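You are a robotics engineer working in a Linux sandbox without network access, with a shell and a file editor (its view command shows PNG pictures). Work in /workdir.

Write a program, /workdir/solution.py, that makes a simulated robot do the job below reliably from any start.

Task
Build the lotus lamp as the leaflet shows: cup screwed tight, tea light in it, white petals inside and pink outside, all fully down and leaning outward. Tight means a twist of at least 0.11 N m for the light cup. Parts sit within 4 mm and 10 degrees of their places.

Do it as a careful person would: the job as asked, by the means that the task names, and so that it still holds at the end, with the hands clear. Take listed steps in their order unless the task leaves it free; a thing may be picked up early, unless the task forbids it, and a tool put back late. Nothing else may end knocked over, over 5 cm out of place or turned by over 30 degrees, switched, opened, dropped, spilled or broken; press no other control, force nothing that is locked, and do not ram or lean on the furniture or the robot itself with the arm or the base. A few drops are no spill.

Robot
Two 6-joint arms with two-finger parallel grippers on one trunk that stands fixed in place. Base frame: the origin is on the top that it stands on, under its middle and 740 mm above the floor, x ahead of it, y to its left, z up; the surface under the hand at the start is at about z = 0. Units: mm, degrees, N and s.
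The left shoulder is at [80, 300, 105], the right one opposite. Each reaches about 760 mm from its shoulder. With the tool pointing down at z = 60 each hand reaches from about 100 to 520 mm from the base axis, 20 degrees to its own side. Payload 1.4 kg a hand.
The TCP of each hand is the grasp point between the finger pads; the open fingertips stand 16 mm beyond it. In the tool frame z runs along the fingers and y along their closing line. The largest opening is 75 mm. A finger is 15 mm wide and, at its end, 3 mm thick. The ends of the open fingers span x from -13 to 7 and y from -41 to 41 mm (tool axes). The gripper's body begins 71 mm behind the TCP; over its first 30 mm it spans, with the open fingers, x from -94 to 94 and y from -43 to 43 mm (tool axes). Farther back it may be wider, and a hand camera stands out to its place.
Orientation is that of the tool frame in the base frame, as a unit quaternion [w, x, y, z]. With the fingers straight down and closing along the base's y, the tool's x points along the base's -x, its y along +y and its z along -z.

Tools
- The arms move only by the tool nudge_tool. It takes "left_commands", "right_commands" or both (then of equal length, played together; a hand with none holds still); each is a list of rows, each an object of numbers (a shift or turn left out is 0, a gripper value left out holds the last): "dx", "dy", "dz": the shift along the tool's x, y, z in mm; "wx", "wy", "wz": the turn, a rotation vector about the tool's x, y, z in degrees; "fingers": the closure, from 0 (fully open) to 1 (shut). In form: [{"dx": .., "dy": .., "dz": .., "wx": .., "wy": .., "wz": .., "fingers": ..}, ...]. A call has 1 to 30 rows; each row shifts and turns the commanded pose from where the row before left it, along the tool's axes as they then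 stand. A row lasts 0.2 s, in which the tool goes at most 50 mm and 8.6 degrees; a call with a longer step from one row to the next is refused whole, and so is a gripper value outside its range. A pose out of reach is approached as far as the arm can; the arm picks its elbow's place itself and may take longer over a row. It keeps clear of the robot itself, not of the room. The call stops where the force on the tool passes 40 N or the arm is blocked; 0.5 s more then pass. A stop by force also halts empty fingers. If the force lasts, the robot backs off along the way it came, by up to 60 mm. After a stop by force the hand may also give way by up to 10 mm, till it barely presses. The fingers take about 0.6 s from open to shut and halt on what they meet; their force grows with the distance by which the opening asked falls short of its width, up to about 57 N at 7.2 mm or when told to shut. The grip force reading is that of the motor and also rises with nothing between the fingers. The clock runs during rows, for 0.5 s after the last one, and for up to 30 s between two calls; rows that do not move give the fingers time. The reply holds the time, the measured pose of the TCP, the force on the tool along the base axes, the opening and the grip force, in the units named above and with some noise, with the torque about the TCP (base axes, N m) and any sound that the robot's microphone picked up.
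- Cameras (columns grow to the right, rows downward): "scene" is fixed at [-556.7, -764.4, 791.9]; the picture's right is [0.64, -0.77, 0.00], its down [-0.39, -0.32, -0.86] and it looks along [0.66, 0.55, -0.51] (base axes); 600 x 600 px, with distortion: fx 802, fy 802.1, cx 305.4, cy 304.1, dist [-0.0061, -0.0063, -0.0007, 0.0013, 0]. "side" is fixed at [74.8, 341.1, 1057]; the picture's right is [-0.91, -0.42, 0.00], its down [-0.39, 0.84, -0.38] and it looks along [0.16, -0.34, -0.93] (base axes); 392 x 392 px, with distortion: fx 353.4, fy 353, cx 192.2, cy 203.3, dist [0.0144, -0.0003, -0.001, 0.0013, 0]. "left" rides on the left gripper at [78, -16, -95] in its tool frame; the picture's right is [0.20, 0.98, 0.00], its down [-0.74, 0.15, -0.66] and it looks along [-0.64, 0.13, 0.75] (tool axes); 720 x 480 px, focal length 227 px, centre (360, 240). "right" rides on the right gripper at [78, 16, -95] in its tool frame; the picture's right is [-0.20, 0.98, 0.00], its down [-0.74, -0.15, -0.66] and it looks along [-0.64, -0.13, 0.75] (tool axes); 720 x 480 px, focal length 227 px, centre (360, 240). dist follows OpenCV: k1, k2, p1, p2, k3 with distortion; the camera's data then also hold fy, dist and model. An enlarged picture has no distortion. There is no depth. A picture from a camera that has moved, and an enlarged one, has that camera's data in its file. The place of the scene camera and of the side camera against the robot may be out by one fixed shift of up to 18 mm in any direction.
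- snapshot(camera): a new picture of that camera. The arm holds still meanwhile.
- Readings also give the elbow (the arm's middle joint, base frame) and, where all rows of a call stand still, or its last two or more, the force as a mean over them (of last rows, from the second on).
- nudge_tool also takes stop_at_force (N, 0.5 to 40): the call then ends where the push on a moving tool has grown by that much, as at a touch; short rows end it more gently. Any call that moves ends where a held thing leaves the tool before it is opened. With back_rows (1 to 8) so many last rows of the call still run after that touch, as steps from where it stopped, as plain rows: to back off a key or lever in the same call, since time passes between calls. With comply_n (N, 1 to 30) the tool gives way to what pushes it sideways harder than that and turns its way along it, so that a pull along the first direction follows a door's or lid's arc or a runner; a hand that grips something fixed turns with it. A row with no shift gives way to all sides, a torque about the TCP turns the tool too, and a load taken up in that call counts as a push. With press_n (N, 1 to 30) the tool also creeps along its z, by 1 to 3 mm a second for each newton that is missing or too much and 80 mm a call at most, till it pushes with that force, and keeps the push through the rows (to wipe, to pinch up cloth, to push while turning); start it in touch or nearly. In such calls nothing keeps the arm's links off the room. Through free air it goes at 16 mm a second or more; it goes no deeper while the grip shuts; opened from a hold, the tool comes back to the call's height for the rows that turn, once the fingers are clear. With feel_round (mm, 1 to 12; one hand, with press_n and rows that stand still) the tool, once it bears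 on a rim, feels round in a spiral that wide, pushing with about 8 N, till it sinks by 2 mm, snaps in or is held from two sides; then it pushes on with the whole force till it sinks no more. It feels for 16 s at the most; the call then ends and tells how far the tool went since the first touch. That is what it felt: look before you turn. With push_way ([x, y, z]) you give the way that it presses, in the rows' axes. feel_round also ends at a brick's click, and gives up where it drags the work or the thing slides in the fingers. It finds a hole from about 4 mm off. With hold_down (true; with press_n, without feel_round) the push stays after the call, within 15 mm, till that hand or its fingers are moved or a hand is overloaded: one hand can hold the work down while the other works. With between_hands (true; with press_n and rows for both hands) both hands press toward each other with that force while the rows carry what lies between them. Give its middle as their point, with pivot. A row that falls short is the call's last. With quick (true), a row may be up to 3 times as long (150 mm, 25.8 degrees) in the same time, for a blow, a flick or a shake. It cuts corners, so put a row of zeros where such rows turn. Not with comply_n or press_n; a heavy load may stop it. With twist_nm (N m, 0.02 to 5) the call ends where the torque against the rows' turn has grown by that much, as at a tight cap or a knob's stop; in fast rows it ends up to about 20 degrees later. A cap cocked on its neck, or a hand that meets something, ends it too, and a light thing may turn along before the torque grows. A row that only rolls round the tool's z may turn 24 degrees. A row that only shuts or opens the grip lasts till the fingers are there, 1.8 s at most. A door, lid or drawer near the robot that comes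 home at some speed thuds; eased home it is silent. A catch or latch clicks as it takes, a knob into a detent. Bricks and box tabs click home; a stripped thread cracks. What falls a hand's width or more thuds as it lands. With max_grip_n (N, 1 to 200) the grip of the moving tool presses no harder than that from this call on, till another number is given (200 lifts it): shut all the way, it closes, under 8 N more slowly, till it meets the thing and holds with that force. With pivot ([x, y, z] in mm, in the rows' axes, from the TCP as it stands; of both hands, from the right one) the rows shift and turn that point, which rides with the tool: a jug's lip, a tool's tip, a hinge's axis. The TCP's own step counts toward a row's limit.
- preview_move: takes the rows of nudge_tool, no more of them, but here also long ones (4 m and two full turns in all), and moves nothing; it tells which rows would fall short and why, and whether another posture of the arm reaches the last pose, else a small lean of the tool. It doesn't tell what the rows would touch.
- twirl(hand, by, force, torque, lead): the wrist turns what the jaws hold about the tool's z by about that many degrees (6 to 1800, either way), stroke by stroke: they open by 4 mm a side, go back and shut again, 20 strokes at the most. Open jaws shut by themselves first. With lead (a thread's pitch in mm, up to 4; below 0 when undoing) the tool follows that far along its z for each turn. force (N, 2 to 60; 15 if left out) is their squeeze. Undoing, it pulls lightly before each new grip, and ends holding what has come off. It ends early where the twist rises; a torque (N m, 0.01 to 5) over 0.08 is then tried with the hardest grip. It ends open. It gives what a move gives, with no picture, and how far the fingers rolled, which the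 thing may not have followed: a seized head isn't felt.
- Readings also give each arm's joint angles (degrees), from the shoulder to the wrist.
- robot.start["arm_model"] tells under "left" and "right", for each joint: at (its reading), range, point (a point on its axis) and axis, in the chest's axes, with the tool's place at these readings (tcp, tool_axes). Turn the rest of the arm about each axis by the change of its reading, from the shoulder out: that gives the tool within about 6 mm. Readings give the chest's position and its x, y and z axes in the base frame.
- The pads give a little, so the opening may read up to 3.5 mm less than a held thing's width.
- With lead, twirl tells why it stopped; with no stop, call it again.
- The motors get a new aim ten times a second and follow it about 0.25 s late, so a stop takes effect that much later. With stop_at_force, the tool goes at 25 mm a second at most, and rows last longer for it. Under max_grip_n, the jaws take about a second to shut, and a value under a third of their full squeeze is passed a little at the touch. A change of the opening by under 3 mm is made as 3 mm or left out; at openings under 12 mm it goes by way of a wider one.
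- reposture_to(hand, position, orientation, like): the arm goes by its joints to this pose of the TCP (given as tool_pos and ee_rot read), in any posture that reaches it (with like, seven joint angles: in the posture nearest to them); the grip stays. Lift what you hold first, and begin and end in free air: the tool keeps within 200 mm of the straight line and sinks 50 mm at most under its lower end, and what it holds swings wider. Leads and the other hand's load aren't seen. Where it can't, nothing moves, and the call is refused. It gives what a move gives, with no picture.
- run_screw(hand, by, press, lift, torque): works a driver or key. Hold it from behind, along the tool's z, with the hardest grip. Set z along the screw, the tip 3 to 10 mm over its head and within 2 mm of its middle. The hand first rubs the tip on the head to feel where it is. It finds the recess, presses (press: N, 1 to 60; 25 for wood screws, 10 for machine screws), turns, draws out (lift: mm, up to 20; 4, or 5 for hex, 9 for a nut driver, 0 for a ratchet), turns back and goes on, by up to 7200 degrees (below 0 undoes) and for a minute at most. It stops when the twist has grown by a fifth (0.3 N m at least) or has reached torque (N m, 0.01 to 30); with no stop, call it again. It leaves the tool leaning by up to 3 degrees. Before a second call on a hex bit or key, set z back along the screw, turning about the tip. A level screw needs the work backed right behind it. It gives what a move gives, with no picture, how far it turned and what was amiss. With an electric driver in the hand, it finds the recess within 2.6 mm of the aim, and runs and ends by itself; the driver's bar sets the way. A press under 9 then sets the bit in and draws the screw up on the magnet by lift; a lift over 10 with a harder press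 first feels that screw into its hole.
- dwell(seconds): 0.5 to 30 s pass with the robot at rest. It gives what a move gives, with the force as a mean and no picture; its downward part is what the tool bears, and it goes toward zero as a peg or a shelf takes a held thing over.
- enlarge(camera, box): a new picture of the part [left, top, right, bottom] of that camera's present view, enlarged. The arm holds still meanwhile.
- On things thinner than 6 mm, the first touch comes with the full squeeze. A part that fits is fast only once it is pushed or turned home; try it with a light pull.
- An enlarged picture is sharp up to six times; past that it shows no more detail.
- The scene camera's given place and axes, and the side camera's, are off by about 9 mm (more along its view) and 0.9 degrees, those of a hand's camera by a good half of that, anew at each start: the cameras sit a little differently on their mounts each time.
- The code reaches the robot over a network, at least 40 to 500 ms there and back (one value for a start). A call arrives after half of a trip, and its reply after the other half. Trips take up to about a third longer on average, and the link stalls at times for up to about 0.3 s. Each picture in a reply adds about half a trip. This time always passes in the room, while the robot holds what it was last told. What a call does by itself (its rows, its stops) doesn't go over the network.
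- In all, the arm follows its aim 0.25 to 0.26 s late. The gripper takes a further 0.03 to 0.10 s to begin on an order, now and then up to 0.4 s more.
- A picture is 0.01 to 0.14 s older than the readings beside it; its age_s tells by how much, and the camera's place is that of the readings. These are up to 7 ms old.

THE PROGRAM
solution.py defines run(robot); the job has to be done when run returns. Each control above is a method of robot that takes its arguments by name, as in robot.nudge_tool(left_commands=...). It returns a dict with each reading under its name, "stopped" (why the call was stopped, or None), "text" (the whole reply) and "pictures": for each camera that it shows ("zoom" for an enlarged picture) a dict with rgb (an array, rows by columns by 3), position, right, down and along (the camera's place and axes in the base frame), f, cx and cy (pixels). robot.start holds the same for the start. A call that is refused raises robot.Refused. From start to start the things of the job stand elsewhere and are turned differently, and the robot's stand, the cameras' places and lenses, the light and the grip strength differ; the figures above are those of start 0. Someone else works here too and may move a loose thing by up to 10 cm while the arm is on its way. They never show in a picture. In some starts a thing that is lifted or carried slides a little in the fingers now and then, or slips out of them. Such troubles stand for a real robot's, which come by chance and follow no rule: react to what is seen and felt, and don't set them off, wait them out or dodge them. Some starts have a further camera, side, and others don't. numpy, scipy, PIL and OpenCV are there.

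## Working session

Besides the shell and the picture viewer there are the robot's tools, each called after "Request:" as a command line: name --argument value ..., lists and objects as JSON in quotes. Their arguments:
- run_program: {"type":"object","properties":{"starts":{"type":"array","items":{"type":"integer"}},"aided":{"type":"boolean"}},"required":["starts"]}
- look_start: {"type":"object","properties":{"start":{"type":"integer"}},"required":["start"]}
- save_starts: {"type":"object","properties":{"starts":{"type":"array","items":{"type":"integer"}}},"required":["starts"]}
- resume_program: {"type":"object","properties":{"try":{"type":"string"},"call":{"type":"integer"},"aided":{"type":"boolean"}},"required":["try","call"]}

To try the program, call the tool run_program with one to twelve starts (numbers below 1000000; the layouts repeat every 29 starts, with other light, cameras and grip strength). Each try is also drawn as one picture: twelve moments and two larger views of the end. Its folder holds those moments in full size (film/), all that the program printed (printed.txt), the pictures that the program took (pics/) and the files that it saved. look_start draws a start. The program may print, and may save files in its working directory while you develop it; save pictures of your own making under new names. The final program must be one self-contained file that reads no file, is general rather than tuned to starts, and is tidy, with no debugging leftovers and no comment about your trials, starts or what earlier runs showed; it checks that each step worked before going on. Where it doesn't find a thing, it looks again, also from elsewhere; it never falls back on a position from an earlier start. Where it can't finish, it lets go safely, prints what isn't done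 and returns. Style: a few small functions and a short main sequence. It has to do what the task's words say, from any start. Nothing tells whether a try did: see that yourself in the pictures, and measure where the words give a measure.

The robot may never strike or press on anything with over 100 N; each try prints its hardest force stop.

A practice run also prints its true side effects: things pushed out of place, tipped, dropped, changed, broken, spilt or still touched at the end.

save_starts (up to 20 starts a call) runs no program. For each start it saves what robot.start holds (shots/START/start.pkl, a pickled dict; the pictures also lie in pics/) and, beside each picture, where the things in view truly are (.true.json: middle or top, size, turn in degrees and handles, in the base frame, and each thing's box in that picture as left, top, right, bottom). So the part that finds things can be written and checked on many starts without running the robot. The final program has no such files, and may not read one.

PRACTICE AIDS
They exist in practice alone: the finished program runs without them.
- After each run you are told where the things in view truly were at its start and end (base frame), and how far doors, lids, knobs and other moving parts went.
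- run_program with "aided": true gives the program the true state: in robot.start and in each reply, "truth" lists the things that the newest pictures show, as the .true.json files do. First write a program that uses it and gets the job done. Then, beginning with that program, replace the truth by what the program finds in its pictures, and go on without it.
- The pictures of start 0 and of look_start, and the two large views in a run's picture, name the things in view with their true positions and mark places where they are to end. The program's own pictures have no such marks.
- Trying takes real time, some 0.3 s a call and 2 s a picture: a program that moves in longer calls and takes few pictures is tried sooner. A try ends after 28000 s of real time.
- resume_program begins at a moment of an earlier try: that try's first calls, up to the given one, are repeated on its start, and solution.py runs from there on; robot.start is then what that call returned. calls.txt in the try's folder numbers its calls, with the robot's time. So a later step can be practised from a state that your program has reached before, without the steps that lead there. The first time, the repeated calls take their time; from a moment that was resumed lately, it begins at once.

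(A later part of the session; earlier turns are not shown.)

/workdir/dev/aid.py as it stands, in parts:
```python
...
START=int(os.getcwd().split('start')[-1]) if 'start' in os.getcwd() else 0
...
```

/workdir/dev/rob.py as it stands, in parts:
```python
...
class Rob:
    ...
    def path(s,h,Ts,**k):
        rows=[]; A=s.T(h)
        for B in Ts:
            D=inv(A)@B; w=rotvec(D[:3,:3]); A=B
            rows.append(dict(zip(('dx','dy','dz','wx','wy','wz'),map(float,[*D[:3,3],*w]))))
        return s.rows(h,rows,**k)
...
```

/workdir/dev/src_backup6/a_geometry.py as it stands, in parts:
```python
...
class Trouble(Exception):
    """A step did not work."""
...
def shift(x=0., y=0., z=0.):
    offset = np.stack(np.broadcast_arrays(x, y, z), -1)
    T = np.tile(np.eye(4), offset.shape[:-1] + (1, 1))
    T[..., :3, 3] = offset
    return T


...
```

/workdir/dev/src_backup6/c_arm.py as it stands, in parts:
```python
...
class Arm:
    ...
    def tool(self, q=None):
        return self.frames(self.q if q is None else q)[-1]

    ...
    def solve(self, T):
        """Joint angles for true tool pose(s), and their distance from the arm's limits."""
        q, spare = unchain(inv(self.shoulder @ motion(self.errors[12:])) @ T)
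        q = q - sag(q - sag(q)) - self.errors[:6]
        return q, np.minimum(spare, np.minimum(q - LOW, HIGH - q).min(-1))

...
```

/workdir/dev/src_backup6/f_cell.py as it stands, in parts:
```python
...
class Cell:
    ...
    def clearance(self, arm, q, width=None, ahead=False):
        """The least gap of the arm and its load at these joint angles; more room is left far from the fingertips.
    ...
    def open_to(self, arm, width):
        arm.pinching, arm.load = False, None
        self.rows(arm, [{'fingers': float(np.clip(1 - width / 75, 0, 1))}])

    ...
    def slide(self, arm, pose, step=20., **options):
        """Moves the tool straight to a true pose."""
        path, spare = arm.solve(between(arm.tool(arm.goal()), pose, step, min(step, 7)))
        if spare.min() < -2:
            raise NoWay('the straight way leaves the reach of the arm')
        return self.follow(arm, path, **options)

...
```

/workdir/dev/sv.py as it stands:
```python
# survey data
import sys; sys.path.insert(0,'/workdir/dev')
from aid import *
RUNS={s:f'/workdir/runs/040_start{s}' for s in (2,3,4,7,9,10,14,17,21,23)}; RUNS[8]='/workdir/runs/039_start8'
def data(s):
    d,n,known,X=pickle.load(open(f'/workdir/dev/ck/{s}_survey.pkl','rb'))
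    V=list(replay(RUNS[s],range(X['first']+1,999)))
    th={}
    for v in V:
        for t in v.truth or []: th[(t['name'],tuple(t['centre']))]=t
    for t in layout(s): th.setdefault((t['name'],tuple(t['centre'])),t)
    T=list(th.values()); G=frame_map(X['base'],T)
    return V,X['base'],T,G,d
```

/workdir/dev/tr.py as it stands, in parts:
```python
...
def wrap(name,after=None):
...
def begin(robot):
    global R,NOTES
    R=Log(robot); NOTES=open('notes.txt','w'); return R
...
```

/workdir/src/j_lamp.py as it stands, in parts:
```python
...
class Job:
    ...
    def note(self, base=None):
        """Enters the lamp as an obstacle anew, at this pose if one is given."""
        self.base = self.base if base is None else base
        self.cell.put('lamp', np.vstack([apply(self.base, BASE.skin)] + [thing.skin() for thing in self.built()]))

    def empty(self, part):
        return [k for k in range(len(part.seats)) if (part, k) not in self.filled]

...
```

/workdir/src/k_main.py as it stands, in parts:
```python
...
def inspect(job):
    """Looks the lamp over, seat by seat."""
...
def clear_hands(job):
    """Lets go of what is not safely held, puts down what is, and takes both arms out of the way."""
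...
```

```bash
cd /workdir; cat src/h_grips.py src/i_hands.py; cat dev/e_drop.py dev/wrapper.py dev/mksol.sh; cat dev/tr.py
```

```text
# ---------------------------------------------------------------- ways to hold a part

TIP = 16.           # of the fingers, beyond the tool's point
APPROACH = 45.      # the last of the way to a part or a seat is straight
PASS = 3.           # the cost of a hand-over
PLAY = {'wall': (2, .3, 2, .7, 1.5, .7), 'tab': (2.5, .7, 2.5, 6, 6, 6), 'blade': (2.5, .7, 2.5, 4, 8, 4)}


@dataclass(eq=False)
class Grip:
    name: str
    pose: np.ndarray    # of the tool in the part's frame
    width: float
    opening: float      # to come and go with
    cost: float


def grips_at(name, frame, width, depths, angles, cost=0.):
    """Grips that close along the frame's y, on its origin, from these directions and so deep."""
    return [Grip(name, frame @ turn('y', angle) @ turn('z', flip) @ shift(.4 * depth - 2, 0, depth - TIP),
                 width, min(width + 12, 75), cost + 12 / (depth + 2))
            for angle in angles for flip in (0, 180) for depth in depths]


@functools.cache
def grips_of(part):
    """A petal is held by its edges only: on something as thin as its faces the squeeze jumps and cracks it."""
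    if not isinstance(part, Petal):
        width, height = (45.6, 22.) if part is CUP else (38., 19.)
        leans = (0, 12, 24, 36, 60, 90, 120, 150)
        return [grip for around in range(0, 180, 15) for lean in {*leans, *[-lean for lean in leans], 180}
                for grip in grips_at('wall', turn('z', around) @ shift(z=height), width, [6.], [180 + lean], min(abs(lean), 36) / 12)]
    around = np.arange(0, 360, 10.)
    grips = grips_at('tab', shift(z=12) @ turn('z', 90), 18., (2., 4., 7.), around)
    for along, roll, depth in ((5, 0, 4.), (19, 0, 4.), (14, -13, 3.), (14, 13, 3.), (6, -13, 4.), (6, 13, 4.)):
        grips += grips_at('tab', shift(z=along) @ turn('z', 90 + roll), 18., [depth], around, .5 + abs(roll) / 9)
    corners = part.half(part.STATIONS, [1]).reshape(2, -1, 3).mean(0)
    for i, j in ((3, 3), (2, 3), (3, 2), (2, 4), (4, 2), (1, 4), (4, 1)):
        one, other = corners[i], corners[j] * [-1, 1, 1]
        frame = shift(*(one + other) / 2) @ facing(one - other) @ turn('x', 90)
        grips += grips_at('blade', frame, norm(one - other) + 1.5, (1.5, 4., 9.), around, .5 + abs(i - j) / 3)
    skin = cKDTree(part.skin)

    def roomy(grip):
        centres, radii = gripper_balls(1, [grip.width + 1] + [grip.opening] * 3)
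        return (skin.query(apply(grip.pose @ shift(z=[0, -10, -25, -APPROACH]), centres), distance_upper_bound=40)[0] - radii).min() > -.3

    return [grip for grip in grips if roomy(grip)]


@functools.cache
def relays(part):
    """A few firm grips from all sides, for the way between two hand-overs."""
    least = {name: min((grip.cost for grip in grips_of(part) if grip.name == name), default=0) for name in PLAY}
    return [grip for grip in grips_of(part) if grip.cost == least[grip.name]][::3]


def held(arm):
    """The grip as it has turned out."""
    return replace(arm.grip, pose=inv(arm.hold))


def options(cell, arm, grips, stations, enough):
    """The grips that have enough room at all stations, each with a cost. A station is the part's pose, how far the
    tool is drawn back, and how much wider than the grip the fingers stand (None: as wide as they come with)."""
    poses, widths, openings = [np.array([getattr(grip, key) for grip in grips]) for key in ('pose', 'width', 'opening')]
    solved = [arm.solve(pose @ poses @ shift(z=-back)) for pose, back, _ in stations]
    spare = np.min([spare for _, spare in solved], 0)
    gaps = np.where(spare > 1.5 + np.clip(enough, 0, 1.5), 99., -99.)
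    for (q, _), (_, _, wider) in zip(solved, stations):
        left = gaps > enough
        if left.any():
            width = openings if wider is None else widths + wider
            gaps[left] = np.minimum(gaps[left], cell.clearance(arm, q[left], width[left], ahead=True))
    costs = np.interp(gaps, (-3, -1, 0, 1, 3, 8), (20, 8, 4, 2.2, 1, 0)) + 8 / spare.clip(1)
    return {grip: grip.cost + cost for grip, gap, cost in zip(grips, gaps, costs) if gap > enough}


def picks(cell, arm, part, pose):
    stations = [(pose, back, None) for back in (0, 15, APPROACH)] + [(shift(z=up) @ pose, 0, 0) for up in (15, 35)]
    found = options(cell, arm, grips_of(part), stations, -2.5)
    return [(found[grip], grip) for name, most in (('wall', None), ('tab', 25), ('blade', 25))
            for grip in sorted((grip for grip in found if grip.name == name), key=found.get)[:most]]


def placings(cell, arm, pose, grips, enough):
    stations = [(pose, back, 7) for back in (0, 12, 25)] + [(shift(z=up) @ pose, 0, 0) for up in (20, APPROACH)]
    return options(cell, arm, grips, stations, enough)


def room_between(giver, given, taken):
    """The gap between two grippers on one part, while one comes and the other goes."""
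    (first, first_radii), (second, second_radii) = gripper_balls(giver.side, given.opening), gripper_balls(-giver.side, taken.opening)
    return min((cdist(apply(given.pose @ shift(z=-gone), first), apply(taken.pose @ shift(z=-coming), second))
                - first_radii[:, None] - second_radii).min() for gone, coming in ((0, 0), (25, 0), (0, 25)))


MEETINGS = shift(*RNG.uniform((190, -130, 140), (400, 130, 320), (4000, 3)).T) @ motion(
    np.c_[np.zeros((4000, 3)), Rotation.random(4000, RNG).as_rotvec(degrees=True)])


def meeting(cell, part, giver, given, taker, taken):
    """A pose of the part in free air at which both arms can hold it, or None."""
    if room_between(giver, given, taken) < 6:
        return None
    poses = MEETINGS @ shift(*-part.centre)
    spares = 22 - poses[:, 2, 3] / 30 + np.minimum(cdist(poses[:, :2, 3], cell.obstacles['lamp'][::40, :2]).min(1), 60) / 6
    for arm, grip, back in ((giver, given, 0), (taker, taken, 0), (giver, given, APPROACH), (taker, taken, APPROACH)):
        spares = np.minimum(spares, arm.solve(poses @ grip.pose @ shift(z=-back))[1])
        poses, spares = poses[spares > 8], spares[spares > 8]
    for pose in poses[np.argsort(-spares)[:10]]:
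        q = [arm.solve(pose @ grip.pose @ shift(z=[0, -APPROACH]))[0] for arm, grip in ((giver, given), (taker, taken))]
        (first, first_radii), (second, second_radii) = giver.balls(q[0][0], 40), taker.balls(q[1][0], 40)
        gaps = cdist(first, second) - first_radii[:, None] - second_radii
        if min(gaps[90:].min(), gaps[:, 90:].min(), cell.room_gaps(apply(pose, part.balls)).min()) > 25 and all(
                cell.clearance(arm, angles, 60, ahead=True).min() > 20 for arm, angles in zip((giver, taker), q)):
            return pose
    return None


def cheapest(cell, part, starts, ends):
    """The cheapest chain of grips from a start to an end, with a hand-over between any two, or None.
    A link is an arm, its grip, and where that is taken. `starts` holds costs and links, `ends` the costs of (arm, grip)."""
    least, order, done = min(ends.values(), default=0), itertools.count(), set()

    def entry(cost, links):
        return cost + ends.get(links[-1][:2], PASS + least), next(order), cost, links

    heap = sorted(entry(cost, [link]) for cost, link in starts)
    for _ in range(12000):
        if not heap or not ends:
            break
        _, _, cost, (*before, (arm, grip, where)) = heapq.heappop(heap)
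        if (arm, grip) in done:
            continue
        where = meeting(cell, part, *before[-1][:2], arm, grip) if before else where
        if where is None:
            continue
        links, other = before + [(arm, grip, where)], cell.other(arm)
        if (arm, grip) in ends:
            return links
        done.add((arm, grip))
        for taken in [end for owner, end in ends if owner is other] + relays(part) * (len(links) < 3):
            if taken.name != grip.name or taken.name == 'wall':
                heapq.heappush(heap, entry(cost + PASS + taken.cost, links + [(other, taken, None)]))
    return None


# ---------------------------------------------------------------- measuring, taking and passing parts

FINGERTIPS, PADS = np.array([0, 0, TIP]), np.array([0, 0, TIP - 5])
GRIP_FORCE = 20.


def plain_behind(eyes, points):
    """For each eye and point: whether the point is seen against the table, not the leaflet or the room."""
    rays = points - eyes[:, None]
    ground = points + rays * (points[:, 2] / np.maximum(-rays[..., 2], 1e-3))[..., None]
    return (ground[..., 0] > -50) & (ground[..., 0] < 550) & (abs(ground[..., 1]) < 700)


def close_views(cell, arm, points, radius, count, elevation=30., near=130.):
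    """Yields up to so many enlarged pictures of the points, each from the place that adds most to the ones before."""
    target, points = points.mean(0), points[::len(points) // 20 + 1]
    q = np.vstack([cell.viewpoints(arm, target, near + least, near + most, elevation)[0] for least, most in ((0, 100), (100, 290))])
    eyes = arm.camera(q)[:, :3, 3]
    seen = (cell.visible(arm, eyes, points) * (.3 + .7 * plain_behind(eyes, points))).mean(1)
    gains, told = sharpness(eyes, target[None], seen[:, None] ** .8)[:, 0], np.eye(3) / 10
    ways, fresh = unit(eyes - target), np.ones(len(q), bool)
    for _ in range(count + 3):
        if not count or not fresh.any():
            break
        best = np.where(fresh, np.linalg.slogdet(told + gains)[1] - norm((q - arm.q) * LEVERS) / 1000, -np.inf).argmax()
        fresh &= ways @ ways[best] < .98
        try:
            cell.travel(arm, q[best])
        except NoWay:
            continue
        told, count = told + gains[best], count - 1
        view = cell.look(arm, target, radius)
        view.slack = 1.2
        yield view


def size(part):
    return norm(part.skin - part.centre).max()


def sure(found):
    return found.share > .55 and found.count > 30


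def measure(cell, arm, part, guesses):
    """The part's pose from close looks, and these."""
    views = []
    for more in (18, 45):
        views += close_views(cell, arm, apply(guesses[0][0], part.balls), size(part) + more, 2)
        found = views and best_fit(part, guesses, views)
        if found and sure(found):
            return found.pose, views
        guesses = guesses + [(shift(*RNG.normal(0, 6, 3)) @ pose, doubt) for pose, doubt in guesses * 2]
    raise Trouble('the %s is not where it was' % part.name)


def holds(arm, more=(2, 2, 2, .7, .7, .7)):
    """Poses that the part in the hand may have, each with its covariance: it can shift and swing between the pads."""
    tool = arm.tool()
    lever = apply(tool @ arm.hold, arm.load.centre) - apply(tool, PADS)
    slopes = np.kron(np.eye(2), tool[:3, :3])
    slopes[:3, 3:] = np.radians(np.cross(tool[:3, :3].T, lever)).T
    doubt = (slopes * np.square(PLAY[arm.grip.name])) @ slopes.T + np.diag(np.square(more))
    return [(tool @ shift(*PADS) @ turn('y', swing) @ shift(*-PADS) @ arm.hold, doubt) for swing in (0, -15, 15)]


def seize(cell, arm, part, pose, grip, views):
    """Goes to the part, looks once more, moves in and shuts the fingers on it."""
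    cell.travel(arm, arm.solve(pose @ grip.pose @ shift(z=-APPROACH))[0], grip.opening)
    view = cell.look(arm, apply(pose, part.centre), size(part) + 10)
    if shown(part, pose, [view]) < .45:
        raise Trouble('the %s has been moved' % part.name)
    if plain_behind(view.pose[None, :3, 3], apply(pose, part.balls)).mean() > .7:
        view.slack = .4
        pose = fit(part, pose, views + [view], (3, 3, 3, 2, 2, 2), (4, 3, 2, 1.2, 1)).pose
    cell.slide(arm, pose @ grip.pose @ shift(z=-14), 12)
    if cell.slide(arm, pose @ grip.pose, 4, stop_at_force=25) and apart(arm.tool(), pose @ grip.pose)[0] > 4:
        grip.cost += 3
        raise Trouble('the fingers met something on their way to the %s' % part.name)
    cell.settle(arm, pose @ grip.pose, FINGERTIPS)
    cell.shut(arm, GRIP_FORCE)
    if not -6 < arm.width - grip.width < 3:
        grip.cost += 3
        raise Trouble('the fingers missed the %s' % part.name)
    pads = shift(*PADS)
    slid = twist(inv(arm.tool() @ pads) @ pose @ grip.pose @ pads) * [1, 0, 1, 0, 1, 0]
    arm.load, arm.grip, arm.hold = part, grip, pads @ motion(slid) @ inv(grip.pose @ pads)


def let_go(cell, arm, wider=12., back=APPROACH):
    cell.open_to(arm, arm.grip.width + wider)
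    cell.withdraw(arm, arm.tool(arm.goal()) @ shift(z=-back))


def hand_over(cell, giver, taken, place):
    """Passes the part to the other arm, unless it lies too far otherwise in the hand than planned. Returns who holds it."""
    part, taker = giver.load, cell.other(giver)
    cell.park(taker)
    cell.travel(giver, giver.solve(place @ inv(giver.hold))[0])
    pose, views = measure(cell, taker, part, holds(giver))
    giver.hold = inv(giver.tool()) @ pose
    if room_between(giver, held(giver), taken) < 2.5 or taker.solve(pose @ taken.pose @ shift(z=[0, -APPROACH]))[1].min() < 1:
        return giver
    seize(cell, taker, part, pose, taken, views)
    let_go(cell, giver)
    return taker
import sys; sys.path.insert(0,'/workdir/dev'); import tr
from aid import *
M=tr.M
PLAN=[{('c',1):2,('t',1):10,('w',4):4,('p',5):25},{('c',1):25,('w',2):25,('p',3):4},
      {('t',1):25,('w',5):8,('w',1):15,('p',4):15},{('c',1):8,('w',3):40,('p',5):8,('p',1):25}][START%4]
rng=np.random.default_rng(START); FAILS=[0]
_sl=M.sight_load
def sight_load(job,arm):
    key=(arm.load.name[0],len(job.empty(arm.load)))
    if key in PLAN:
        d=PLAN.pop(key); cell=job.cell
        for k in range(200):
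            a=rng.uniform(0,6.3); T=shift(d*np.cos(a),d*np.sin(a),rng.uniform(5,35)+k/5)@arm.tool(); q,sp=arm.solve(T)
            if sp>2 and cell.clearance(arm,q,arm.width+12)>2: break
        cell.slide(arm,T,6); tr.note('DROP',key,d,(inv(job.base)@arm.tool()@arm.hold)[:3,3].round())
        name=arm.load.name; cell.open_to(arm,arm.width+12); FAILS[0]=0
        raise Trouble('dropped '+name)
    return _sl(job,arm)
M.sight_load=sight_load
_sv=M.survey
def survey(job):
    FAILS[0]+=1
    if FAILS[0]>5: tr.note('gave up'); raise SystemExit
    _sv(job)
M.survey=survey
_fp=M.fit_part
def fit_part(job,part): _fp(job,part); FAILS[0]=0
M.fit_part=fit_part
tr.wrap('shove')
def run(robot):
    tr.LIMIT[0]=2800
    try: M.run(tr.begin(robot))
    except SystemExit: pass
import sys; sys.path.insert(0,'/workdir/dev'); import tr
def run(robot):
    tr.LIMIT[0]=2100
    try: tr.M.run(tr.begin(robot))
    except SystemExit: pass
#!/bin/bash
cat /workdir/src/*.py > /workdir/solution.py; python -m py_compile /workdir/solution.py && wc -l /workdir/solution.py; rm -rf /workdir/__pycache__
# development: step log and checkpoints around the real program
from aid import *
import load as M, traceback
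R=None; JOB=[None]; LIMIT=[1e9]
def T(): return R.t
def note(*a): R.say('==',*a); print(f'#{R.n} t{T():.0f}',*a,file=NOTES,flush=True)
def nm(x):
    if isinstance(x,(Arm,Part,Grip)): return x.name
    if isinstance(x,Thing): return f'{x.part.name}@{apply(x.pose,x.part.centre).round().astype(int).tolist()}'
    if isinstance(x,(int,np.integer)): return str(x)
    return ''
def wrap(name,after=None):
    f=getattr(M,name)
    def g(*a,**k):
        if R.t>LIMIT[0]: note('time limit'); raise SystemExit
        note(name,*filter(None,map(nm,a)))
        try: r=f(*a,**k)
        except Trouble as e:
            if not hasattr(e,'told'): e.told=1; note('!!!!',name,e,[f.name+':'+str(f.lineno) for f in traceback.extract_tb(e.__traceback__)[1:] if f.name not in('g','<lambda>')])
            raise
        if after: after(r,*a)
        return r
    setattr(M,name,g)
def truth(names,near):
    if not R.truth: return ''
    c=[t for t in R.truth if any(n in t['name'] for n in names)]
    if not c: return ''
    t=min(c,key=lambda t:norm(np.array(t['centre'])-near)); return t['centre'],t['yaw'],t['tilt']
def ck(name):
    job=JOB[0]; d={k:v for k,v in job.cell.__dict__.items() if k not in('robot','tree')}
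    pickle.dump((d,{k:v for k,v in job.__dict__.items() if k!='cell'},R.n),open(f'ck{R.n:04d}_{name}.pkl','wb'))
def a_survey(r,job): note('  base',twist(job.base)[[0,1,5]].round(),[nm(t) for t in job.loose]); ck('survey')
def a_fit(r,job,part): ck(part.name.split()[0])
def a_seize(r,cell,arm,part,pose,grip,views): note('  width %.1f of %.1f'%(arm.width,grip.width),'slid',twist(inv(grip.pose)@inv(arm.hold)).round(1))
def a_sight(r,job,arm):
    P=job.base@arm.load.seats; S=P[norm(P[:,:2,3]-r[:2,3]).argmin()]; s=''
    B=[truepose(t)[1] for t in R.truth or [] if t['name']=='lotus base']
    if B:
        G=frame_map(job.base,R.truth); part=arm.load; V=np.vstack([c for _,c in part.solids]); c=(V.max(0)+V.min(0))/2
        c2=[t for t in R.truth if truepose(t)[0] is part]
        if c2:
            t=min(c2,key=lambda t:norm(apply(G,np.array(t['centre'],float))-apply(r,c))); s=('true centre - seen',(apply(inv(S),apply(G,np.array(t['centre'],float)))-apply(inv(S)@r,c)).round(1),'tilt',t['tilt'])
    note('  seen',twist(inv(S)@r).round(1),'believed',twist(inv(S)@arm.tool()@arm.hold).round(1),*s)
def a_inspect(r,job): note('  filled',sorted((p.name[0],k) for p,k in job.filled))
_shown=M.shown
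def shown(part,pose,views):
    r=_shown(part,pose,views); R.say('    shown',part.name,round(r,2)); 
    if len(views)>1 or r<.7: note('  shown',part.name,round(r,2),[round(float(_shown(part,pose,[v])),2) for v in views])
    return r
M.shown=shown
_best=M.best_fit
def best_fit(part,guesses,views,*a,**k):
    was=SNAP[0]; SNAP[0]=False; f=_best(part,guesses,views,*a,**k); SNAP[0]=was
    if len(views)<8:
        note('  best_fit',part.name,[v.n for v in views],'share %.2f n %d'%(f.share,f.count),'moved %.1f/%.0f'%(norm(apply(f.pose,part.centre)-apply(guesses[0][0],part.centre)),apart(f.pose,guesses[0][0])[1]))
        if was:
            for v,d in zip(views,f.shifts): snap(v,[(part,shift(*d)@f.pose)],'' if not os.path.exists(f'o{v.n:03d}.jpg') else 'n')
    return f
M.best_fit=best_fit
for n,a in dict(calibrate=None,survey=a_survey,inspect=a_inspect,clear_hands=None,lay_down=None,fit_part=a_fit,remeasure=None,seize=a_seize,hand_over=None,seat=None,sight_load=a_sight,
                tighten=lambda r,job:ck('tight'),build=None).items(): wrap(n,a)
IN=[None]
_sink=M.sink
def sink(cell,arm,place):
    IN[0]=place; OUT.clear()
    try: r=_sink(cell,arm,place)
    finally: IN[0]=None
    note('  sink',r,' '.join(OUT)); return r
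M.sink=sink; OUT=[]
_fo=Cell.follow
def fo(cell,arm,path,**k):
    r=_fo(cell,arm,path,**k)
    if IN[0] is not None and arm.load: OUT.append(('|' if k else '')+'(%.1f %.1f %.1f)'%tuple((inv(IN[0])@arm.tool()@arm.hold)[:3,3])+('F%.0f'%R.last[arm.name+'_contact_force'][2] if k else ''))
    return r
Cell.follow=fo
_init=Job.__init__
def init(s,robot): _init(s,robot); JOB[0]=s
Job.__init__=init
def begin(robot):
    global R,NOTES
    R=Log(robot); NOTES=open('notes.txt','w'); return R
def resume(robot,path):
    R=begin(robot); d,j,n=pickle.load(open(glob.glob(path)[0],'rb')); R.n=n
    cell=Cell.__new__(Cell); cell.__dict__.update(d); cell.robot=R; cell.put('mast',Cell.MAST)
    for a in cell.arms: a.read(robot.start)
    job=Job.__new__(Job); job.__dict__.update(j); job.cell=cell; JOB[0]=job
    return job
```

```bash
cd /workdir/dev; cp -r ../src src_backup7; timeout 550 python3 t15.py 10 14 2>&1 | tail -20
```

```text
10 25.3 36870 12 c1/0 t1/0 w2/3 w1/6 w2/3 w2/3 w2/4 p1/2 p1/2 p1/1 p1/1 p1/0
14 23.7 31735 12 c2/0 t1/0 w1/5 w1/2 w2/3 w2/4 w1/1 p1/4 p1/2 p1/1 p1/2 p1/1
```

```bash
cd /workdir; ls; ls tries 2>/dev/null | tail -5; cat dev/aid.py | head -80; cat dev/mo.py
```

```text
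dev
log.txt
pics
runs
shots
solution.py
src
start0
# development: checkpoints and a world made from the truth
from hooks import *
import copyreg,os,json,glob
def _part(n): return {p.name:p for p in (WHITE,PINK,CUP,LIGHT,DRUM,RACK)}[n]
for _c in (Part,Petal,Round,Cup): copyreg.pickle(_c,lambda p:(_part,(p.name,)))
def _obj(cls,d):
    o=getattr(load,cls).__new__(getattr(load,cls)); o.__dict__.update(d); return o
for _n in ('Arm','Grip','Thing','Fit'):
    if hasattr(load,_n): copyreg.pickle(getattr(load,_n),lambda o:(_obj,(type(o).__name__,o.__dict__)))
START=int(os.getcwd().split('start')[-1]) if 'start' in os.getcwd() else 0
def save(cell,name,**extra):
    d={k:v for k,v in cell.__dict__.items() if k not in('robot','tree')}
    pickle.dump((d,cell.robot.n,cell.robot.known,extra),open(f'/workdir/dev/ck/{START}_{name}.pkl','wb'))
    print('checkpoint',name,'call',cell.robot.n); cell.robot.say('CHECKPOINT',name,cell.robot.n)
def restore(robot,name):
    d,n,known,extra=pickle.load(open(f'/workdir/dev/ck/{START}_{name}.pkl','rb'))
    cell=Cell.__new__(Cell); cell.__dict__.update(d); cell.robot=Log(robot); cell.robot.n=n; cell.robot.known=known; cell.put('mast',Cell.MAST)
    for a in cell.arms: a.read(robot.start)
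    return cell,extra
def layout(s):
    th={}
    for f in _g.glob(f'/workdir/shots/{s%29}/pics/*.true.json'):
        for t in json.load(open(f))['things']: th[(t['name'],tuple(t['centre']))]=t
    return list(th.values())
import glob as _g
def frame_map(base,truth):
    B=truepose([t for t in truth if t['name']=='lotus base'][0])[1]
    return min((base@turn('z',72*k)@inv(B) for k in range(5)),key=lambda G:abs(twist(G)[5]))
def boxpts(t,G):
    w,h,z=t['size']; n=lambda v:int(v/5)+2
    P=np.vstack([grid(np.linspace(-w/2,w/2,n(w)),np.linspace(-h/2,h/2,n(h)),[z/2]),grid(np.linspace(-w/2,w/2,n(w)),[-h/2,h/2],np.linspace(-z/2,z/2,n(z))),grid([-w/2,w/2],np.linspace(-h/2,h/2,n(h)),np.linspace(-z/2,z/2,n(z)))])
    return apply(G@shift(*t['centre'])@turn('z',t['yaw']),P)
def brief(R,*names):
    return [(t['name'][-5:],t['centre'],t['yaw'],t['tilt']) for t in R.truth if any(n in t['name'] for n in names)]
def rel(R,seat,G=None):
    """true pose of the petal nearest to a seat, in the true seat's frame"""
    R.snapshot(camera='side') if 'side' in R.cams else R.snapshot(camera='scene')
    B=[truepose(t)[1] for t in R.truth if t['name']=='lotus base']
    c=[t for t in R.truth if t['name']=='lotus petal']
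    if not c or not B: return None
    t=min(c,key=lambda t:norm(np.array(t['centre'])-seat[:3,3]-[0,0,50])); part,P=truepose(t)
    S=B[0]@part.slots@shift(z=-SLOT_DEPTH); S=S[norm(S[:,:3,3]-seat[:3,3]).argmin()]
    V=np.vstack([c for _,c in part.solids]); c=(V.max(0)+V.min(0))/2
    return 'centre off',(apply(inv(S),np.array(t['centre']))-c).round(1).tolist(),'yaw',round((t['yaw']-twist(S)[5]+180)%360-180),'tilt',t['tilt']
Log.cams=('side',)
# overlays or raw pictures by run:call
from load import *
import glob
ims=[]
for a in sys.argv[2:]:
    r,cs=a.split(':'); run=glob.glob('/workdir/runs/*'+r)[-1] if '_' not in r else '/workdir/runs/'+r
    run=sorted(glob.glob('/workdir/runs/*start'+r))[-1] if '_' not in r else run
    calls=[int(l.split()[0]) for l in open(run+'/calls.txt') if l.split()[3] in('snapshot','enlarge')]
    files=[f for f in sorted(glob.glob(run+'/pics/*.png'),key=lambda f:int(f.split('/')[-1].split('_')[0])) if '/000_' not in f]
    for c in cs.split(','):
        raw=c.endswith('r'); c=int(c.rstrip('r')); f=f'{run}/o{c:03d}.jpg'
        im=cv2.imread(f if not raw and glob.glob(f) else files[calls.index(c)]); cv2.putText(im,f'{r}:{c}',(5,40),0,1.2,(0,255,255),2); ims.append(im)
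tile(ims,int(sys.argv[1]),1600//int(sys.argv[1]))
```

```bash
cd /workdir; cat > dev/e_drop2.py <<'EOF'
import sys; sys.path.insert(0,'/workdir/dev'); import tr
from aid import *
M=tr.M
PLAN=[{('c',1):4,('t',1):25},{('c',1):25,('t',1):10},
      {('c',1):14,('t',1):16},{('c',1):8,('t',1):6}][START%4]
rng=np.random.default_rng(START); FAILS=[0]
_sl=M.sight_load
def sight_load(job,arm):
    key=(arm.load.name[0],len(job.empty(arm.load)))
    if key in PLAN:
        d=PLAN.pop(key); cell=job.cell
        for k in range(200):
            a=rng.uniform(0,6.3); T=shift(d*np.cos(a),d*np.sin(a),rng.uniform(5,35)+k/5)@arm.tool(); q,sp=arm.solve(T)
            if sp>2 and cell.clearance(arm,q,arm.width+12)>2: break
        cell.slide(arm,T,6); tr.note('DROP',key,d,(inv(job.base)@arm.tool()@arm.hold)[:3,3].round())
        name=arm.load.name; cell.open_to(arm,arm.width+12); FAILS[0]=0
        raise Trouble('dropped '+name)
    return _sl(job,arm)
M.sight_load=sight_load
_sv=M.survey
def survey(job):
    FAILS[0]+=1
    if FAILS[0]>5: tr.note('gave up'); raise SystemExit
    _sv(job)
M.survey=survey
_fp=M.fit_part
def fit_part(job,part):
    if isinstance(part,Petal): M.inspect(job); M.clear_hands(job); tr.note('done',job.tight,len(job.filled)); raise SystemExit
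    _fp(job,part); FAILS[0]=0
M.fit_part=fit_part
tr.wrap('shove')
def run(robot):
    tr.LIMIT[0]=2000
    try: M.run(tr.begin(robot))
    except SystemExit: pass
EOF
cp dev/e_drop2.py solution.py
```

```text
(no output)
```

Request:
run_program --starts '[160,161,162,163,164,165,166,167]' --aided true

```text
start 160: the program ran to its end; ended at 974 s after 448 calls; force stops 0; side effects: none; picture: runs/052_start160/film.png
truly, at the start (base frame, mm): lotus base middle [355.0, 180.0, 32.0], turned -89.0 degrees; lotus petal middle [167.0, 354.0, 4.0], turned 74.0 degrees; lotus petal middle [143.0, 440.0, 4.0], turned 137.0 degrees; lotus petal middle [161.0, 574.0, 4.0], turned 27.0 degrees; lotus petal middle [496.0, 307.0, 4.0], turned -110.0 degrees; lotus petal middle [364.0, 599.0, 4.0], turned 107.0 degrees; lotus petal middle [380.0, -179.0, 11.0], turned -20.0 degrees; lotus petal middle [162.0, 136.0, 11.0], turned -177.0 degrees; lotus petal middle [463.0, -129.0, 11.0], turned 160.0 degrees; lotus petal middle [297.0, -179.0, 11.0], turned -177.0 degrees; lotus petal middle [181.0, -148.0, 4.0], turned 75.0 degrees; battery tea light middle [490.0, -7.0, 23.0], turned -43.0 degrees; light cup middle [209.0, 41.0, 14.0], turned -109.0 degrees; tail feather middle [407.0, -257.0, 10.0], turned -2.0 degrees; tail feather middle [335.0, -257.0, 10.0], turned 1.0 degrees; petal rack middle [353.0, 392.0, 14.0], turned -92.0 degrees
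truly, at the end (base frame, mm): lotus base middle [356.0, 179.0, 32.0], turned -89.0 degrees; lotus petal middle [167.0, 354.0, 4.0], turned 74.0 degrees; lotus petal middle [143.0, 440.0, 4.0], turned 137.0 degrees; lotus petal middle [161.0, 574.0, 4.0], turned 27.0 degrees; lotus petal middle [496.0, 307.0, 4.0], turned -110.0 degrees; lotus petal middle [364.0, 599.0, 4.0], turned 107.0 degrees; lotus petal middle [380.0, -179.0, 11.0], turned -20.0 degrees; lotus petal middle [162.0, 136.0, 11.0], turned -177.0 degrees; lotus petal middle [463.0, -129.0, 11.0], turned 160.0 degrees; lotus petal middle [297.0, -179.0, 11.0], turned -177.0 degrees; lotus petal middle [181.0, -148.0, 4.0], turned 75.0 degrees; battery tea light middle [120.0, 287.0, 19.0], turned -180.0 degrees; light cup middle [356.0, 179.0, 67.0], turned 8.0 degrees; petal rack middle [353.0, 392.0, 14.0], turned -92.0 degrees; empty peacock plaque middle [364.0, -520.0, 20.0], turned -90.0 degrees; plaque jig middle [364.0, -520.0, 9.0], turned -90.0 degrees
Trouble: dropped cup
Trouble: dropped tea light
Trouble: no loose tea light is to be seen
Trouble: no loose tea light is to be seen
Trouble: no loose tea light is to be seen
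Trouble: no loose tea light is to be seen
Trouble: no loose tea light is to be seen

start 161: the program ran to its end; ended at 853 s after 383 calls; force stops 0; side effects: none; picture: runs/052_start161/film.png
truly, at the start (base frame, mm): lotus base middle [365.0, -23.0, 32.0], turned -90.0 degrees; lotus petal middle [369.0, 367.0, 20.0], turned 164.0 degrees; lotus petal middle [408.0, 160.0, 24.0], turned -19.0 degrees; lotus petal middle [277.0, 328.0, 23.0], turned -170.0 degrees; lotus petal middle [536.0, 290.0, 4.0], turned 29.0 degrees; lotus petal middle [136.0, 108.0, 4.0], turned 163.0 degrees; lotus petal middle [164.0, -221.0, 11.0], turned 104.0 degrees; lotus petal middle [442.0, -374.0, 4.0], turned 105.0 degrees; lotus petal middle [231.0, -259.0, 11.0], turned -176.0 degrees; lotus petal middle [273.0, -352.0, 11.0], turned 49.0 degrees; lotus petal middle [482.0, -199.0, 11.0], turned -179.0 degrees; battery tea light middle [165.0, 28.0, 23.0], turned 126.0 degrees; light cup middle [172.0, -88.0, 14.0], turned 164.0 degrees; petal rack middle [350.0, 251.0, 14.0], turned -89.0 degrees; petal rack middle [347.0, -225.0, 14.0], turned -90.0 degrees; tail feather middle [407.0, -457.0, 10.0], turned -2.0 degrees
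truly, at the end (base frame, mm): lotus base middle [367.0, -20.0, 32.0], turned -88.0 degrees; lotus petal middle [369.0, 367.0, 20.0], turned 164.0 degrees; lotus petal middle [408.0, 160.0, 24.0], turned -19.0 degrees; lotus petal middle [277.0, 328.0, 23.0], turned -170.0 degrees; lotus petal middle [536.0, 290.0, 4.0], turned 29.0 degrees; lotus petal middle [136.0, 108.0, 4.0], turned 163.0 degrees; lotus petal middle [164.0, -221.0, 11.0], turned 104.0 degrees; lotus petal middle [442.0, -374.0, 4.0], turned 105.0 degrees; lotus petal middle [231.0, -259.0, 11.0], turned -176.0 degrees; lotus petal middle [273.0, -352.0, 11.0], turned 49.0 degrees; lotus petal middle [482.0, -199.0, 11.0], turned -179.0 degrees; battery tea light middle [368.0, -20.0, 92.0], turned 83.0 degrees; light cup middle [367.0, -20.0, 67.0], turned -37.0 degrees; tail feather middle [262.0, -458.0, 10.0], turned 0.0 degrees; tail feather middle [335.0, -457.0, 10.0], turned 1.0 degrees; tail feather middle [407.0, -457.0, 10.0], turned -2.0 degrees
Trouble: dropped cup
Trouble: dropped tea light
Trouble: the fingers missed the tea light

start 162: the program ran to its end; ended at 686 s after 325 calls; force stops 0; side effects: none; picture: runs/052_start162/film.png
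truly, at the start (base frame, mm): lotus base middle [421.0, 110.0, 32.0], turned 85.0 degrees; lotus petal middle [181.0, 232.0, 4.0], turned -167.0 degrees; lotus petal middle [115.0, 15.0, 4.0], turned 115.0 degrees; lotus petal middle [250.0, 102.0, 4.0], turned 92.0 degrees; lotus petal middle [339.0, 449.0, 23.0], turned -162.0 degrees; lotus petal middle [425.0, 338.0, 24.0], turned 129.0 degrees; lotus petal middle [342.0, -270.0, 11.0], turned 164.0 degrees; lotus petal middle [494.0, -122.0, 4.0], turned -133.0 degrees; lotus petal middle [522.0, -228.0, 11.0], turned -177.0 degrees; lotus petal middle [143.0, -72.0, 11.0], turned -102.0 degrees; lotus petal middle [490.0, -35.0, 11.0], turned -113.0 degrees; light cup middle [117.0, 140.0, 14.0], turned 138.0 degrees; tail feather middle [407.0, -357.0, 10.0], turned -2.0 degrees; petal rack middle [340.0, 365.0, 14.0], turned -90.0 degrees; tail feather middle [335.0, -360.0, 10.0], turned 3.0 degrees; tail feather middle [482.0, -357.0, 10.0], turned 2.0 degrees
truly, at the end (base frame, mm): lotus base middle [420.0, 110.0, 32.0], turned 84.0 degrees; lotus petal middle [181.0, 232.0, 4.0], turned -167.0 degrees; lotus petal middle [115.0, 15.0, 4.0], turned 115.0 degrees; lotus petal middle [250.0, 102.0, 4.0], turned 92.0 degrees; lotus petal middle [339.0, 449.0, 23.0], turned -162.0 degrees; lotus petal middle [425.0, 338.0, 24.0], turned 129.0 degrees; lotus petal middle [342.0, -270.0, 11.0], turned 164.0 degrees; lotus petal middle [494.0, -122.0, 4.0], turned -133.0 degrees; lotus petal middle [522.0, -228.0, 11.0], turned -177.0 degrees; lotus petal middle [143.0, -72.0, 11.0], turned -102.0 degrees; lotus petal middle [490.0, -35.0, 11.0], turned -113.0 degrees; battery tea light middle [421.0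, 110.0, 92.0], turned -1.0 degrees; light cup middle [420.0, 110.0, 67.0], turned -22.0 degrees; tail feather middle [262.0, -358.0, 10.0], turned 0.0 degrees; tail feather middle [335.0, -360.0, 10.0], turned 3.0 degrees; petal rack middle [340.0, 365.0, 14.0], turned -90.0 degrees
Trouble: dropped cup
Trouble: dropped tea light

start 163: the program ran to its end; ended at 978 s after 388 calls; force stops 0; side effects: none; picture: runs/052_start163/film.png
truly, at the start (base frame, mm): lotus base middle [397.0, -1.0, 32.0], turned -87.0 degrees; lotus petal middle [175.0, 321.0, 4.0], turned -2.0 degrees; lotus petal middle [392.0, 446.0, 4.0], turned -51.0 degrees; lotus petal middle [192.0, 143.0, 4.0], turned -176.0 degrees; lotus petal middle [463.0, 327.0, 5.0], turned -169.0 degrees; lotus petal middle [432.0, 193.0, 23.0], turned 81.0 degrees; lotus petal middle [549.0, -224.0, 11.0], turned -110.0 degrees; lotus petal middle [178.0, -81.0, 11.0], turned 58.0 degrees; lotus petal middle [77.0, -92.0, 11.0], turned -7.0 degrees; lotus petal middle [502.0, -341.0, 11.0], turned 11.0 degrees; lotus petal middle [369.0, -368.0, 11.0], turned 108.0 degrees; battery tea light middle [261.0, -30.0, 23.0], turned -94.0 degrees; light cup middle [210.0, 42.0, 14.0], turned 39.0 degrees; petal rack middle [352.0, 227.0, 14.0], turned -90.0 degrees; petal rack middle [347.0, -225.0, 14.0], turned -90.0 degrees; tail feather middle [407.0, -457.0, 10.0], turned -2.0 degrees
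truly, at the end (base frame, mm): lotus base middle [444.0, -14.0, 32.0], turned -89.0 degrees; lotus petal middle [175.0, 321.0, 4.0], turned -2.0 degrees; lotus petal middle [392.0, 446.0, 4.0], turned -51.0 degrees; lotus petal middle [192.0, 143.0, 4.0], turned -176.0 degrees; lotus petal middle [463.0, 327.0, 5.0], turned -169.0 degrees; lotus petal middle [432.0, 193.0, 23.0], turned 81.0 degrees; lotus petal middle [549.0, -224.0, 11.0], turned -110.0 degrees; lotus petal middle [178.0, -81.0, 11.0], turned 58.0 degrees; lotus petal middle [77.0, -92.0, 11.0], turned -7.0 degrees; lotus petal middle [502.0, -341.0, 11.0], turned 11.0 degrees; lotus petal middle [369.0, -368.0, 11.0], turned 108.0 degrees; battery tea light middle [444.0, -14.0, 92.0], turned -167.0 degrees; light cup middle [444.0, -14.0, 67.0], turned 131.0 degrees; tail feather middle [262.0, -458.0, 10.0], turned 0.0 degrees; tail feather middle [335.0, -457.0, 10.0], turned 1.0 degrees; tail feather middle [407.0, -457.0, 10.0], turned -2.0 degrees
Trouble: dropped cup
Trouble: dropped tea light
Trouble: no loose tea light is to be seen

start 164: the program ran to its end; ended at 939 s after 434 calls; force stops 0; side effects: none; picture: runs/052_start164/film.png
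truly, at the start (base frame, mm): lotus base middle [381.0, -1.0, 32.0], turned -94.0 degrees; lotus petal middle [169.0, 405.0, 4.0], turned 93.0 degrees; lotus petal middle [308.0, 225.0, 48.0], turned -90.0 degrees; lotus petal middle [108.0, 153.0, 4.0], turned -141.0 degrees; lotus petal middle [295.0, 394.0, 4.0], turned 70.0 degrees; lotus petal middle [483.0, 182.0, 4.0], turned 52.0 degrees; lotus petal middle [147.0, -121.0, 11.0], turned -101.0 degrees; lotus petal middle [353.0, -352.0, 11.0], turned 75.0 degrees; lotus petal middle [179.0, -299.0, 11.0], turned -143.0 degrees; lotus petal middle [475.0, -275.0, 11.0], turned 180.0 degrees; lotus petal middle [213.0, -174.0, 11.0], turned -138.0 degrees; battery tea light middle [239.0, -12.0, 23.0], turned 130.0 degrees; light cup middle [222.0, 61.0, 14.0], turned 93.0 degrees; petal rack middle [347.0, 225.0, 14.0], turned -90.0 degrees; petal rack middle [347.0, -225.0, 14.0], turned -90.0 degrees; tail feather middle [407.0, -457.0, 10.0], turned -2.0 degrees
truly, at the end (base frame, mm): lotus base middle [380.0, 0.0, 32.0], turned -94.0 degrees; lotus petal middle [169.0, 405.0, 4.0], turned 93.0 degrees; lotus petal middle [308.0, 225.0, 48.0], turned -90.0 degrees; lotus petal middle [108.0, 153.0, 4.0], turned -141.0 degrees; lotus petal middle [295.0, 394.0, 4.0], turned 70.0 degrees; lotus petal middle [483.0, 182.0, 4.0], turned 52.0 degrees; lotus petal middle [147.0, -121.0, 11.0], turned -101.0 degrees; lotus petal middle [353.0, -352.0, 11.0], turned 75.0 degrees; lotus petal middle [179.0, -299.0, 11.0], turned -143.0 degrees; lotus petal middle [475.0, -275.0, 11.0], turned 180.0 degrees; lotus petal middle [213.0, -174.0, 11.0], turned -138.0 degrees; battery tea light middle [-45.0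, -139.0, 19.0], turned -149.0 degrees; light cup middle [380.0, 0.0, 67.0], turned 126.0 degrees; tail feather middle [262.0, -458.0, 10.0], turned 0.0 degrees; tail feather middle [335.0, -457.0, 10.0], turned 1.0 degrees; leaflet middle [646.0, 0.0, 133.0], turned -90.0 degrees
Trouble: dropped cup
Trouble: dropped tea light
Trouble: no loose tea light is to be seen
Trouble: no loose tea light is to be seen
Trouble: no loose tea light is to be seen
Trouble: no loose tea light is to be seen
Trouble: no loose tea light is to be seen

start 165: the program ran to its end; ended at 728 s after 319 calls; force stops 0; side effects: none; picture: runs/052_start165/film.png
truly, at the start (base frame, mm): lotus base middle [411.0, 10.0, 32.0], turned -96.0 degrees; lotus petal middle [333.0, 383.0, 4.0], turned 119.0 degrees; lotus petal middle [166.0, 289.0, 4.0], turned 85.0 degrees; lotus petal middle [186.0, 68.0, 4.0], turned -110.0 degrees; lotus petal middle [216.0, 389.0, 4.0], turned 126.0 degrees; lotus petal middle [567.0, 261.0, 4.0], turned -147.0 degrees; lotus petal middle [507.0, -160.0, 11.0], turned 110.0 degrees; lotus petal middle [186.0, -358.0, 11.0], turned -164.0 degrees; lotus petal middle [390.0, -367.0, 11.0], turned 84.0 degrees; lotus petal middle [224.0, -42.0, 11.0], turned 101.0 degrees; lotus petal middle [177.0, -190.0, 11.0], turned -101.0 degrees; battery tea light middle [252.0, 72.0, 23.0], turned 44.0 degrees; light cup middle [201.0, 173.0, 14.0], turned -126.0 degrees; petal rack middle [347.0, -225.0, 14.0], turned -90.0 degrees; petal rack middle [347.0, 225.0, 14.0], turned -90.0 degrees; tail feather middle [407.0, -457.0, 10.0], turned -2.0 degrees
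truly, at the end (base frame, mm): lotus base middle [411.0, 9.0, 32.0], turned -96.0 degrees; lotus petal middle [333.0, 383.0, 4.0], turned 119.0 degrees; lotus petal middle [166.0, 289.0, 4.0], turned 85.0 degrees; lotus petal middle [186.0, 68.0, 4.0], turned -110.0 degrees; lotus petal middle [216.0, 389.0, 4.0], turned 126.0 degrees; lotus petal middle [567.0, 261.0, 4.0], turned -147.0 degrees; lotus petal middle [507.0, -160.0, 11.0], turned 110.0 degrees; lotus petal middle [186.0, -358.0, 11.0], turned -164.0 degrees; lotus petal middle [390.0, -367.0, 11.0], turned 84.0 degrees; lotus petal middle [224.0, -42.0, 11.0], turned 101.0 degrees; lotus petal middle [177.0, -190.0, 11.0], turned -101.0 degrees; battery tea light middle [410.0, 10.0, 92.0], turned -142.0 degrees; light cup middle [411.0, 9.0, 67.0], turned 70.0 degrees; tail feather middle [262.0, -458.0, 10.0], turned 0.0 degrees; tail feather middle [335.0, -457.0, 10.0], turned 1.0 degrees; tail feather middle [407.0, -457.0, 10.0], turned -2.0 degrees
Trouble: dropped cup
Trouble: dropped tea light

start 166: the program ran to its end; ended at 802 s after 348 calls; force stops 0; side effects: none; picture: runs/052_start166/film.png
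truly, at the start (base frame, mm): lotus base middle [392.0, 200.0, 32.0], turned -90.0 degrees; lotus petal middle [321.0, 581.0, 4.0], turned 109.0 degrees; lotus petal middle [168.0, 369.0, 4.0], turned 53.0 degrees; lotus petal middle [177.0, 486.0, 4.0], turned -139.0 degrees; lotus petal middle [614.0, 483.0, 4.0], turned -83.0 degrees; lotus petal middle [487.0, 350.0, 4.0], turned -103.0 degrees; lotus petal middle [111.0, 128.0, 11.0], turned 97.0 degrees; lotus petal middle [289.0, -152.0, 11.0], turned 92.0 degrees; lotus petal middle [548.0, -129.0, 4.0], turned -155.0 degrees; lotus petal middle [161.0, 241.0, 11.0], turned 77.0 degrees; lotus petal middle [202.0, -13.0, 11.0], turned -12.0 degrees; battery tea light middle [206.0, 159.0, 23.0], turned 180.0 degrees; light cup middle [497.0, 24.0, 14.0], turned 125.0 degrees; tail feather middle [407.0, -257.0, 10.0], turned -2.0 degrees; tail feather middle [335.0, -257.0, 10.0], turned 1.0 degrees; tail feather middle [482.0, -257.0, 10.0], turned 2.0 degrees
truly, at the end (base frame, mm): lotus base middle [392.0, 201.0, 32.0], turned -91.0 degrees; lotus petal middle [321.0, 581.0, 4.0], turned 109.0 degrees; lotus petal middle [168.0, 369.0, 4.0], turned 53.0 degrees; lotus petal middle [177.0, 486.0, 4.0], turned -139.0 degrees; lotus petal middle [614.0, 483.0, 4.0], turned -83.0 degrees; lotus petal middle [487.0, 350.0, 4.0], turned -103.0 degrees; lotus petal middle [111.0, 128.0, 11.0], turned 97.0 degrees; lotus petal middle [289.0, -152.0, 11.0], turned 92.0 degrees; lotus petal middle [548.0, -129.0, 4.0], turned -155.0 degrees; lotus petal middle [161.0, 241.0, 11.0], turned 77.0 degrees; lotus petal middle [202.0, -13.0, 11.0], turned -12.0 degrees; battery tea light middle [392.0, 200.0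, 92.0], turned 128.0 degrees; light cup middle [392.0, 201.0, 67.0], turned 118.0 degrees; empty peacock plaque middle [364.0, -520.0, 20.0], turned -90.0 degrees; petal rack middle [347.0, 425.0, 14.0], turned -90.0 degrees; plaque jig middle [364.0, -520.0, 9.0], turned -90.0 degrees
Trouble: dropped cup
Trouble: dropped tea light

start 167: the program ran to its end; ended at 699 s after 316 calls; force stops 0; side effects: none; picture: runs/052_start167/film.png
truly, at the start (base frame, mm): lotus base middle [403.0, -9.0, 32.0], turned -84.0 degrees; lotus petal middle [335.0, 378.0, 4.0], turned -114.0 degrees; lotus petal middle [308.0, 225.0, 48.0], turned -90.0 degrees; lotus petal middle [489.0, 184.0, 4.0], turned 10.0 degrees; lotus petal middle [548.0, 325.0, 4.0], turned -120.0 degrees; lotus petal middle [198.0, 293.0, 4.0], turned -99.0 degrees; lotus petal middle [142.0, 122.0, 11.0], turned 40.0 degrees; lotus petal middle [483.0, -222.0, 11.0], turned -3.0 degrees; lotus petal middle [84.0, -127.0, 11.0], turned -75.0 degrees; lotus petal middle [363.0, -380.0, 13.0], turned -75.0 degrees; lotus petal middle [307.0, -395.0, 13.0], turned 109.0 degrees; battery tea light middle [212.0, -3.0, 23.0], turned -30.0 degrees; light cup middle [137.0, -20.0, 14.0], turned -141.0 degrees; petal rack middle [338.0, -244.0, 14.0], turned -96.0 degrees; petal rack middle [347.0, 225.0, 14.0], turned -90.0 degrees; tail feather middle [407.0, -457.0, 10.0], turned -2.0 degrees
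truly, at the end (base frame, mm): lotus base middle [403.0, -7.0, 32.0], turned -86.0 degrees; lotus petal middle [335.0, 378.0, 4.0], turned -114.0 degrees; lotus petal middle [308.0, 225.0, 48.0], turned -90.0 degrees; lotus petal middle [489.0, 184.0, 4.0], turned 10.0 degrees; lotus petal middle [548.0, 325.0, 4.0], turned -120.0 degrees; lotus petal middle [198.0, 293.0, 4.0], turned -99.0 degrees; lotus petal middle [142.0, 122.0, 11.0], turned 40.0 degrees; lotus petal middle [483.0, -222.0, 11.0], turned -3.0 degrees; lotus petal middle [84.0, -127.0, 11.0], turned -75.0 degrees; lotus petal middle [363.0, -380.0, 13.0], turned -75.0 degrees; lotus petal middle [307.0, -395.0, 13.0], turned 109.0 degrees; battery tea light middle [403.0, -6.0, 92.0], turned 169.0 degrees; light cup middle [403.0, -7.0, 67.0], turned 51.0 degrees; tail feather middle [261.0, -459.0, 10.0], turned 3.0 degrees; tail feather middle [335.0, -457.0, 10.0], turned 1.0 degrees; tail feather middle [407.0, -457.0, 10.0], turned -2.0 degrees
Trouble: dropped cup
Trouble: dropped tea light
```

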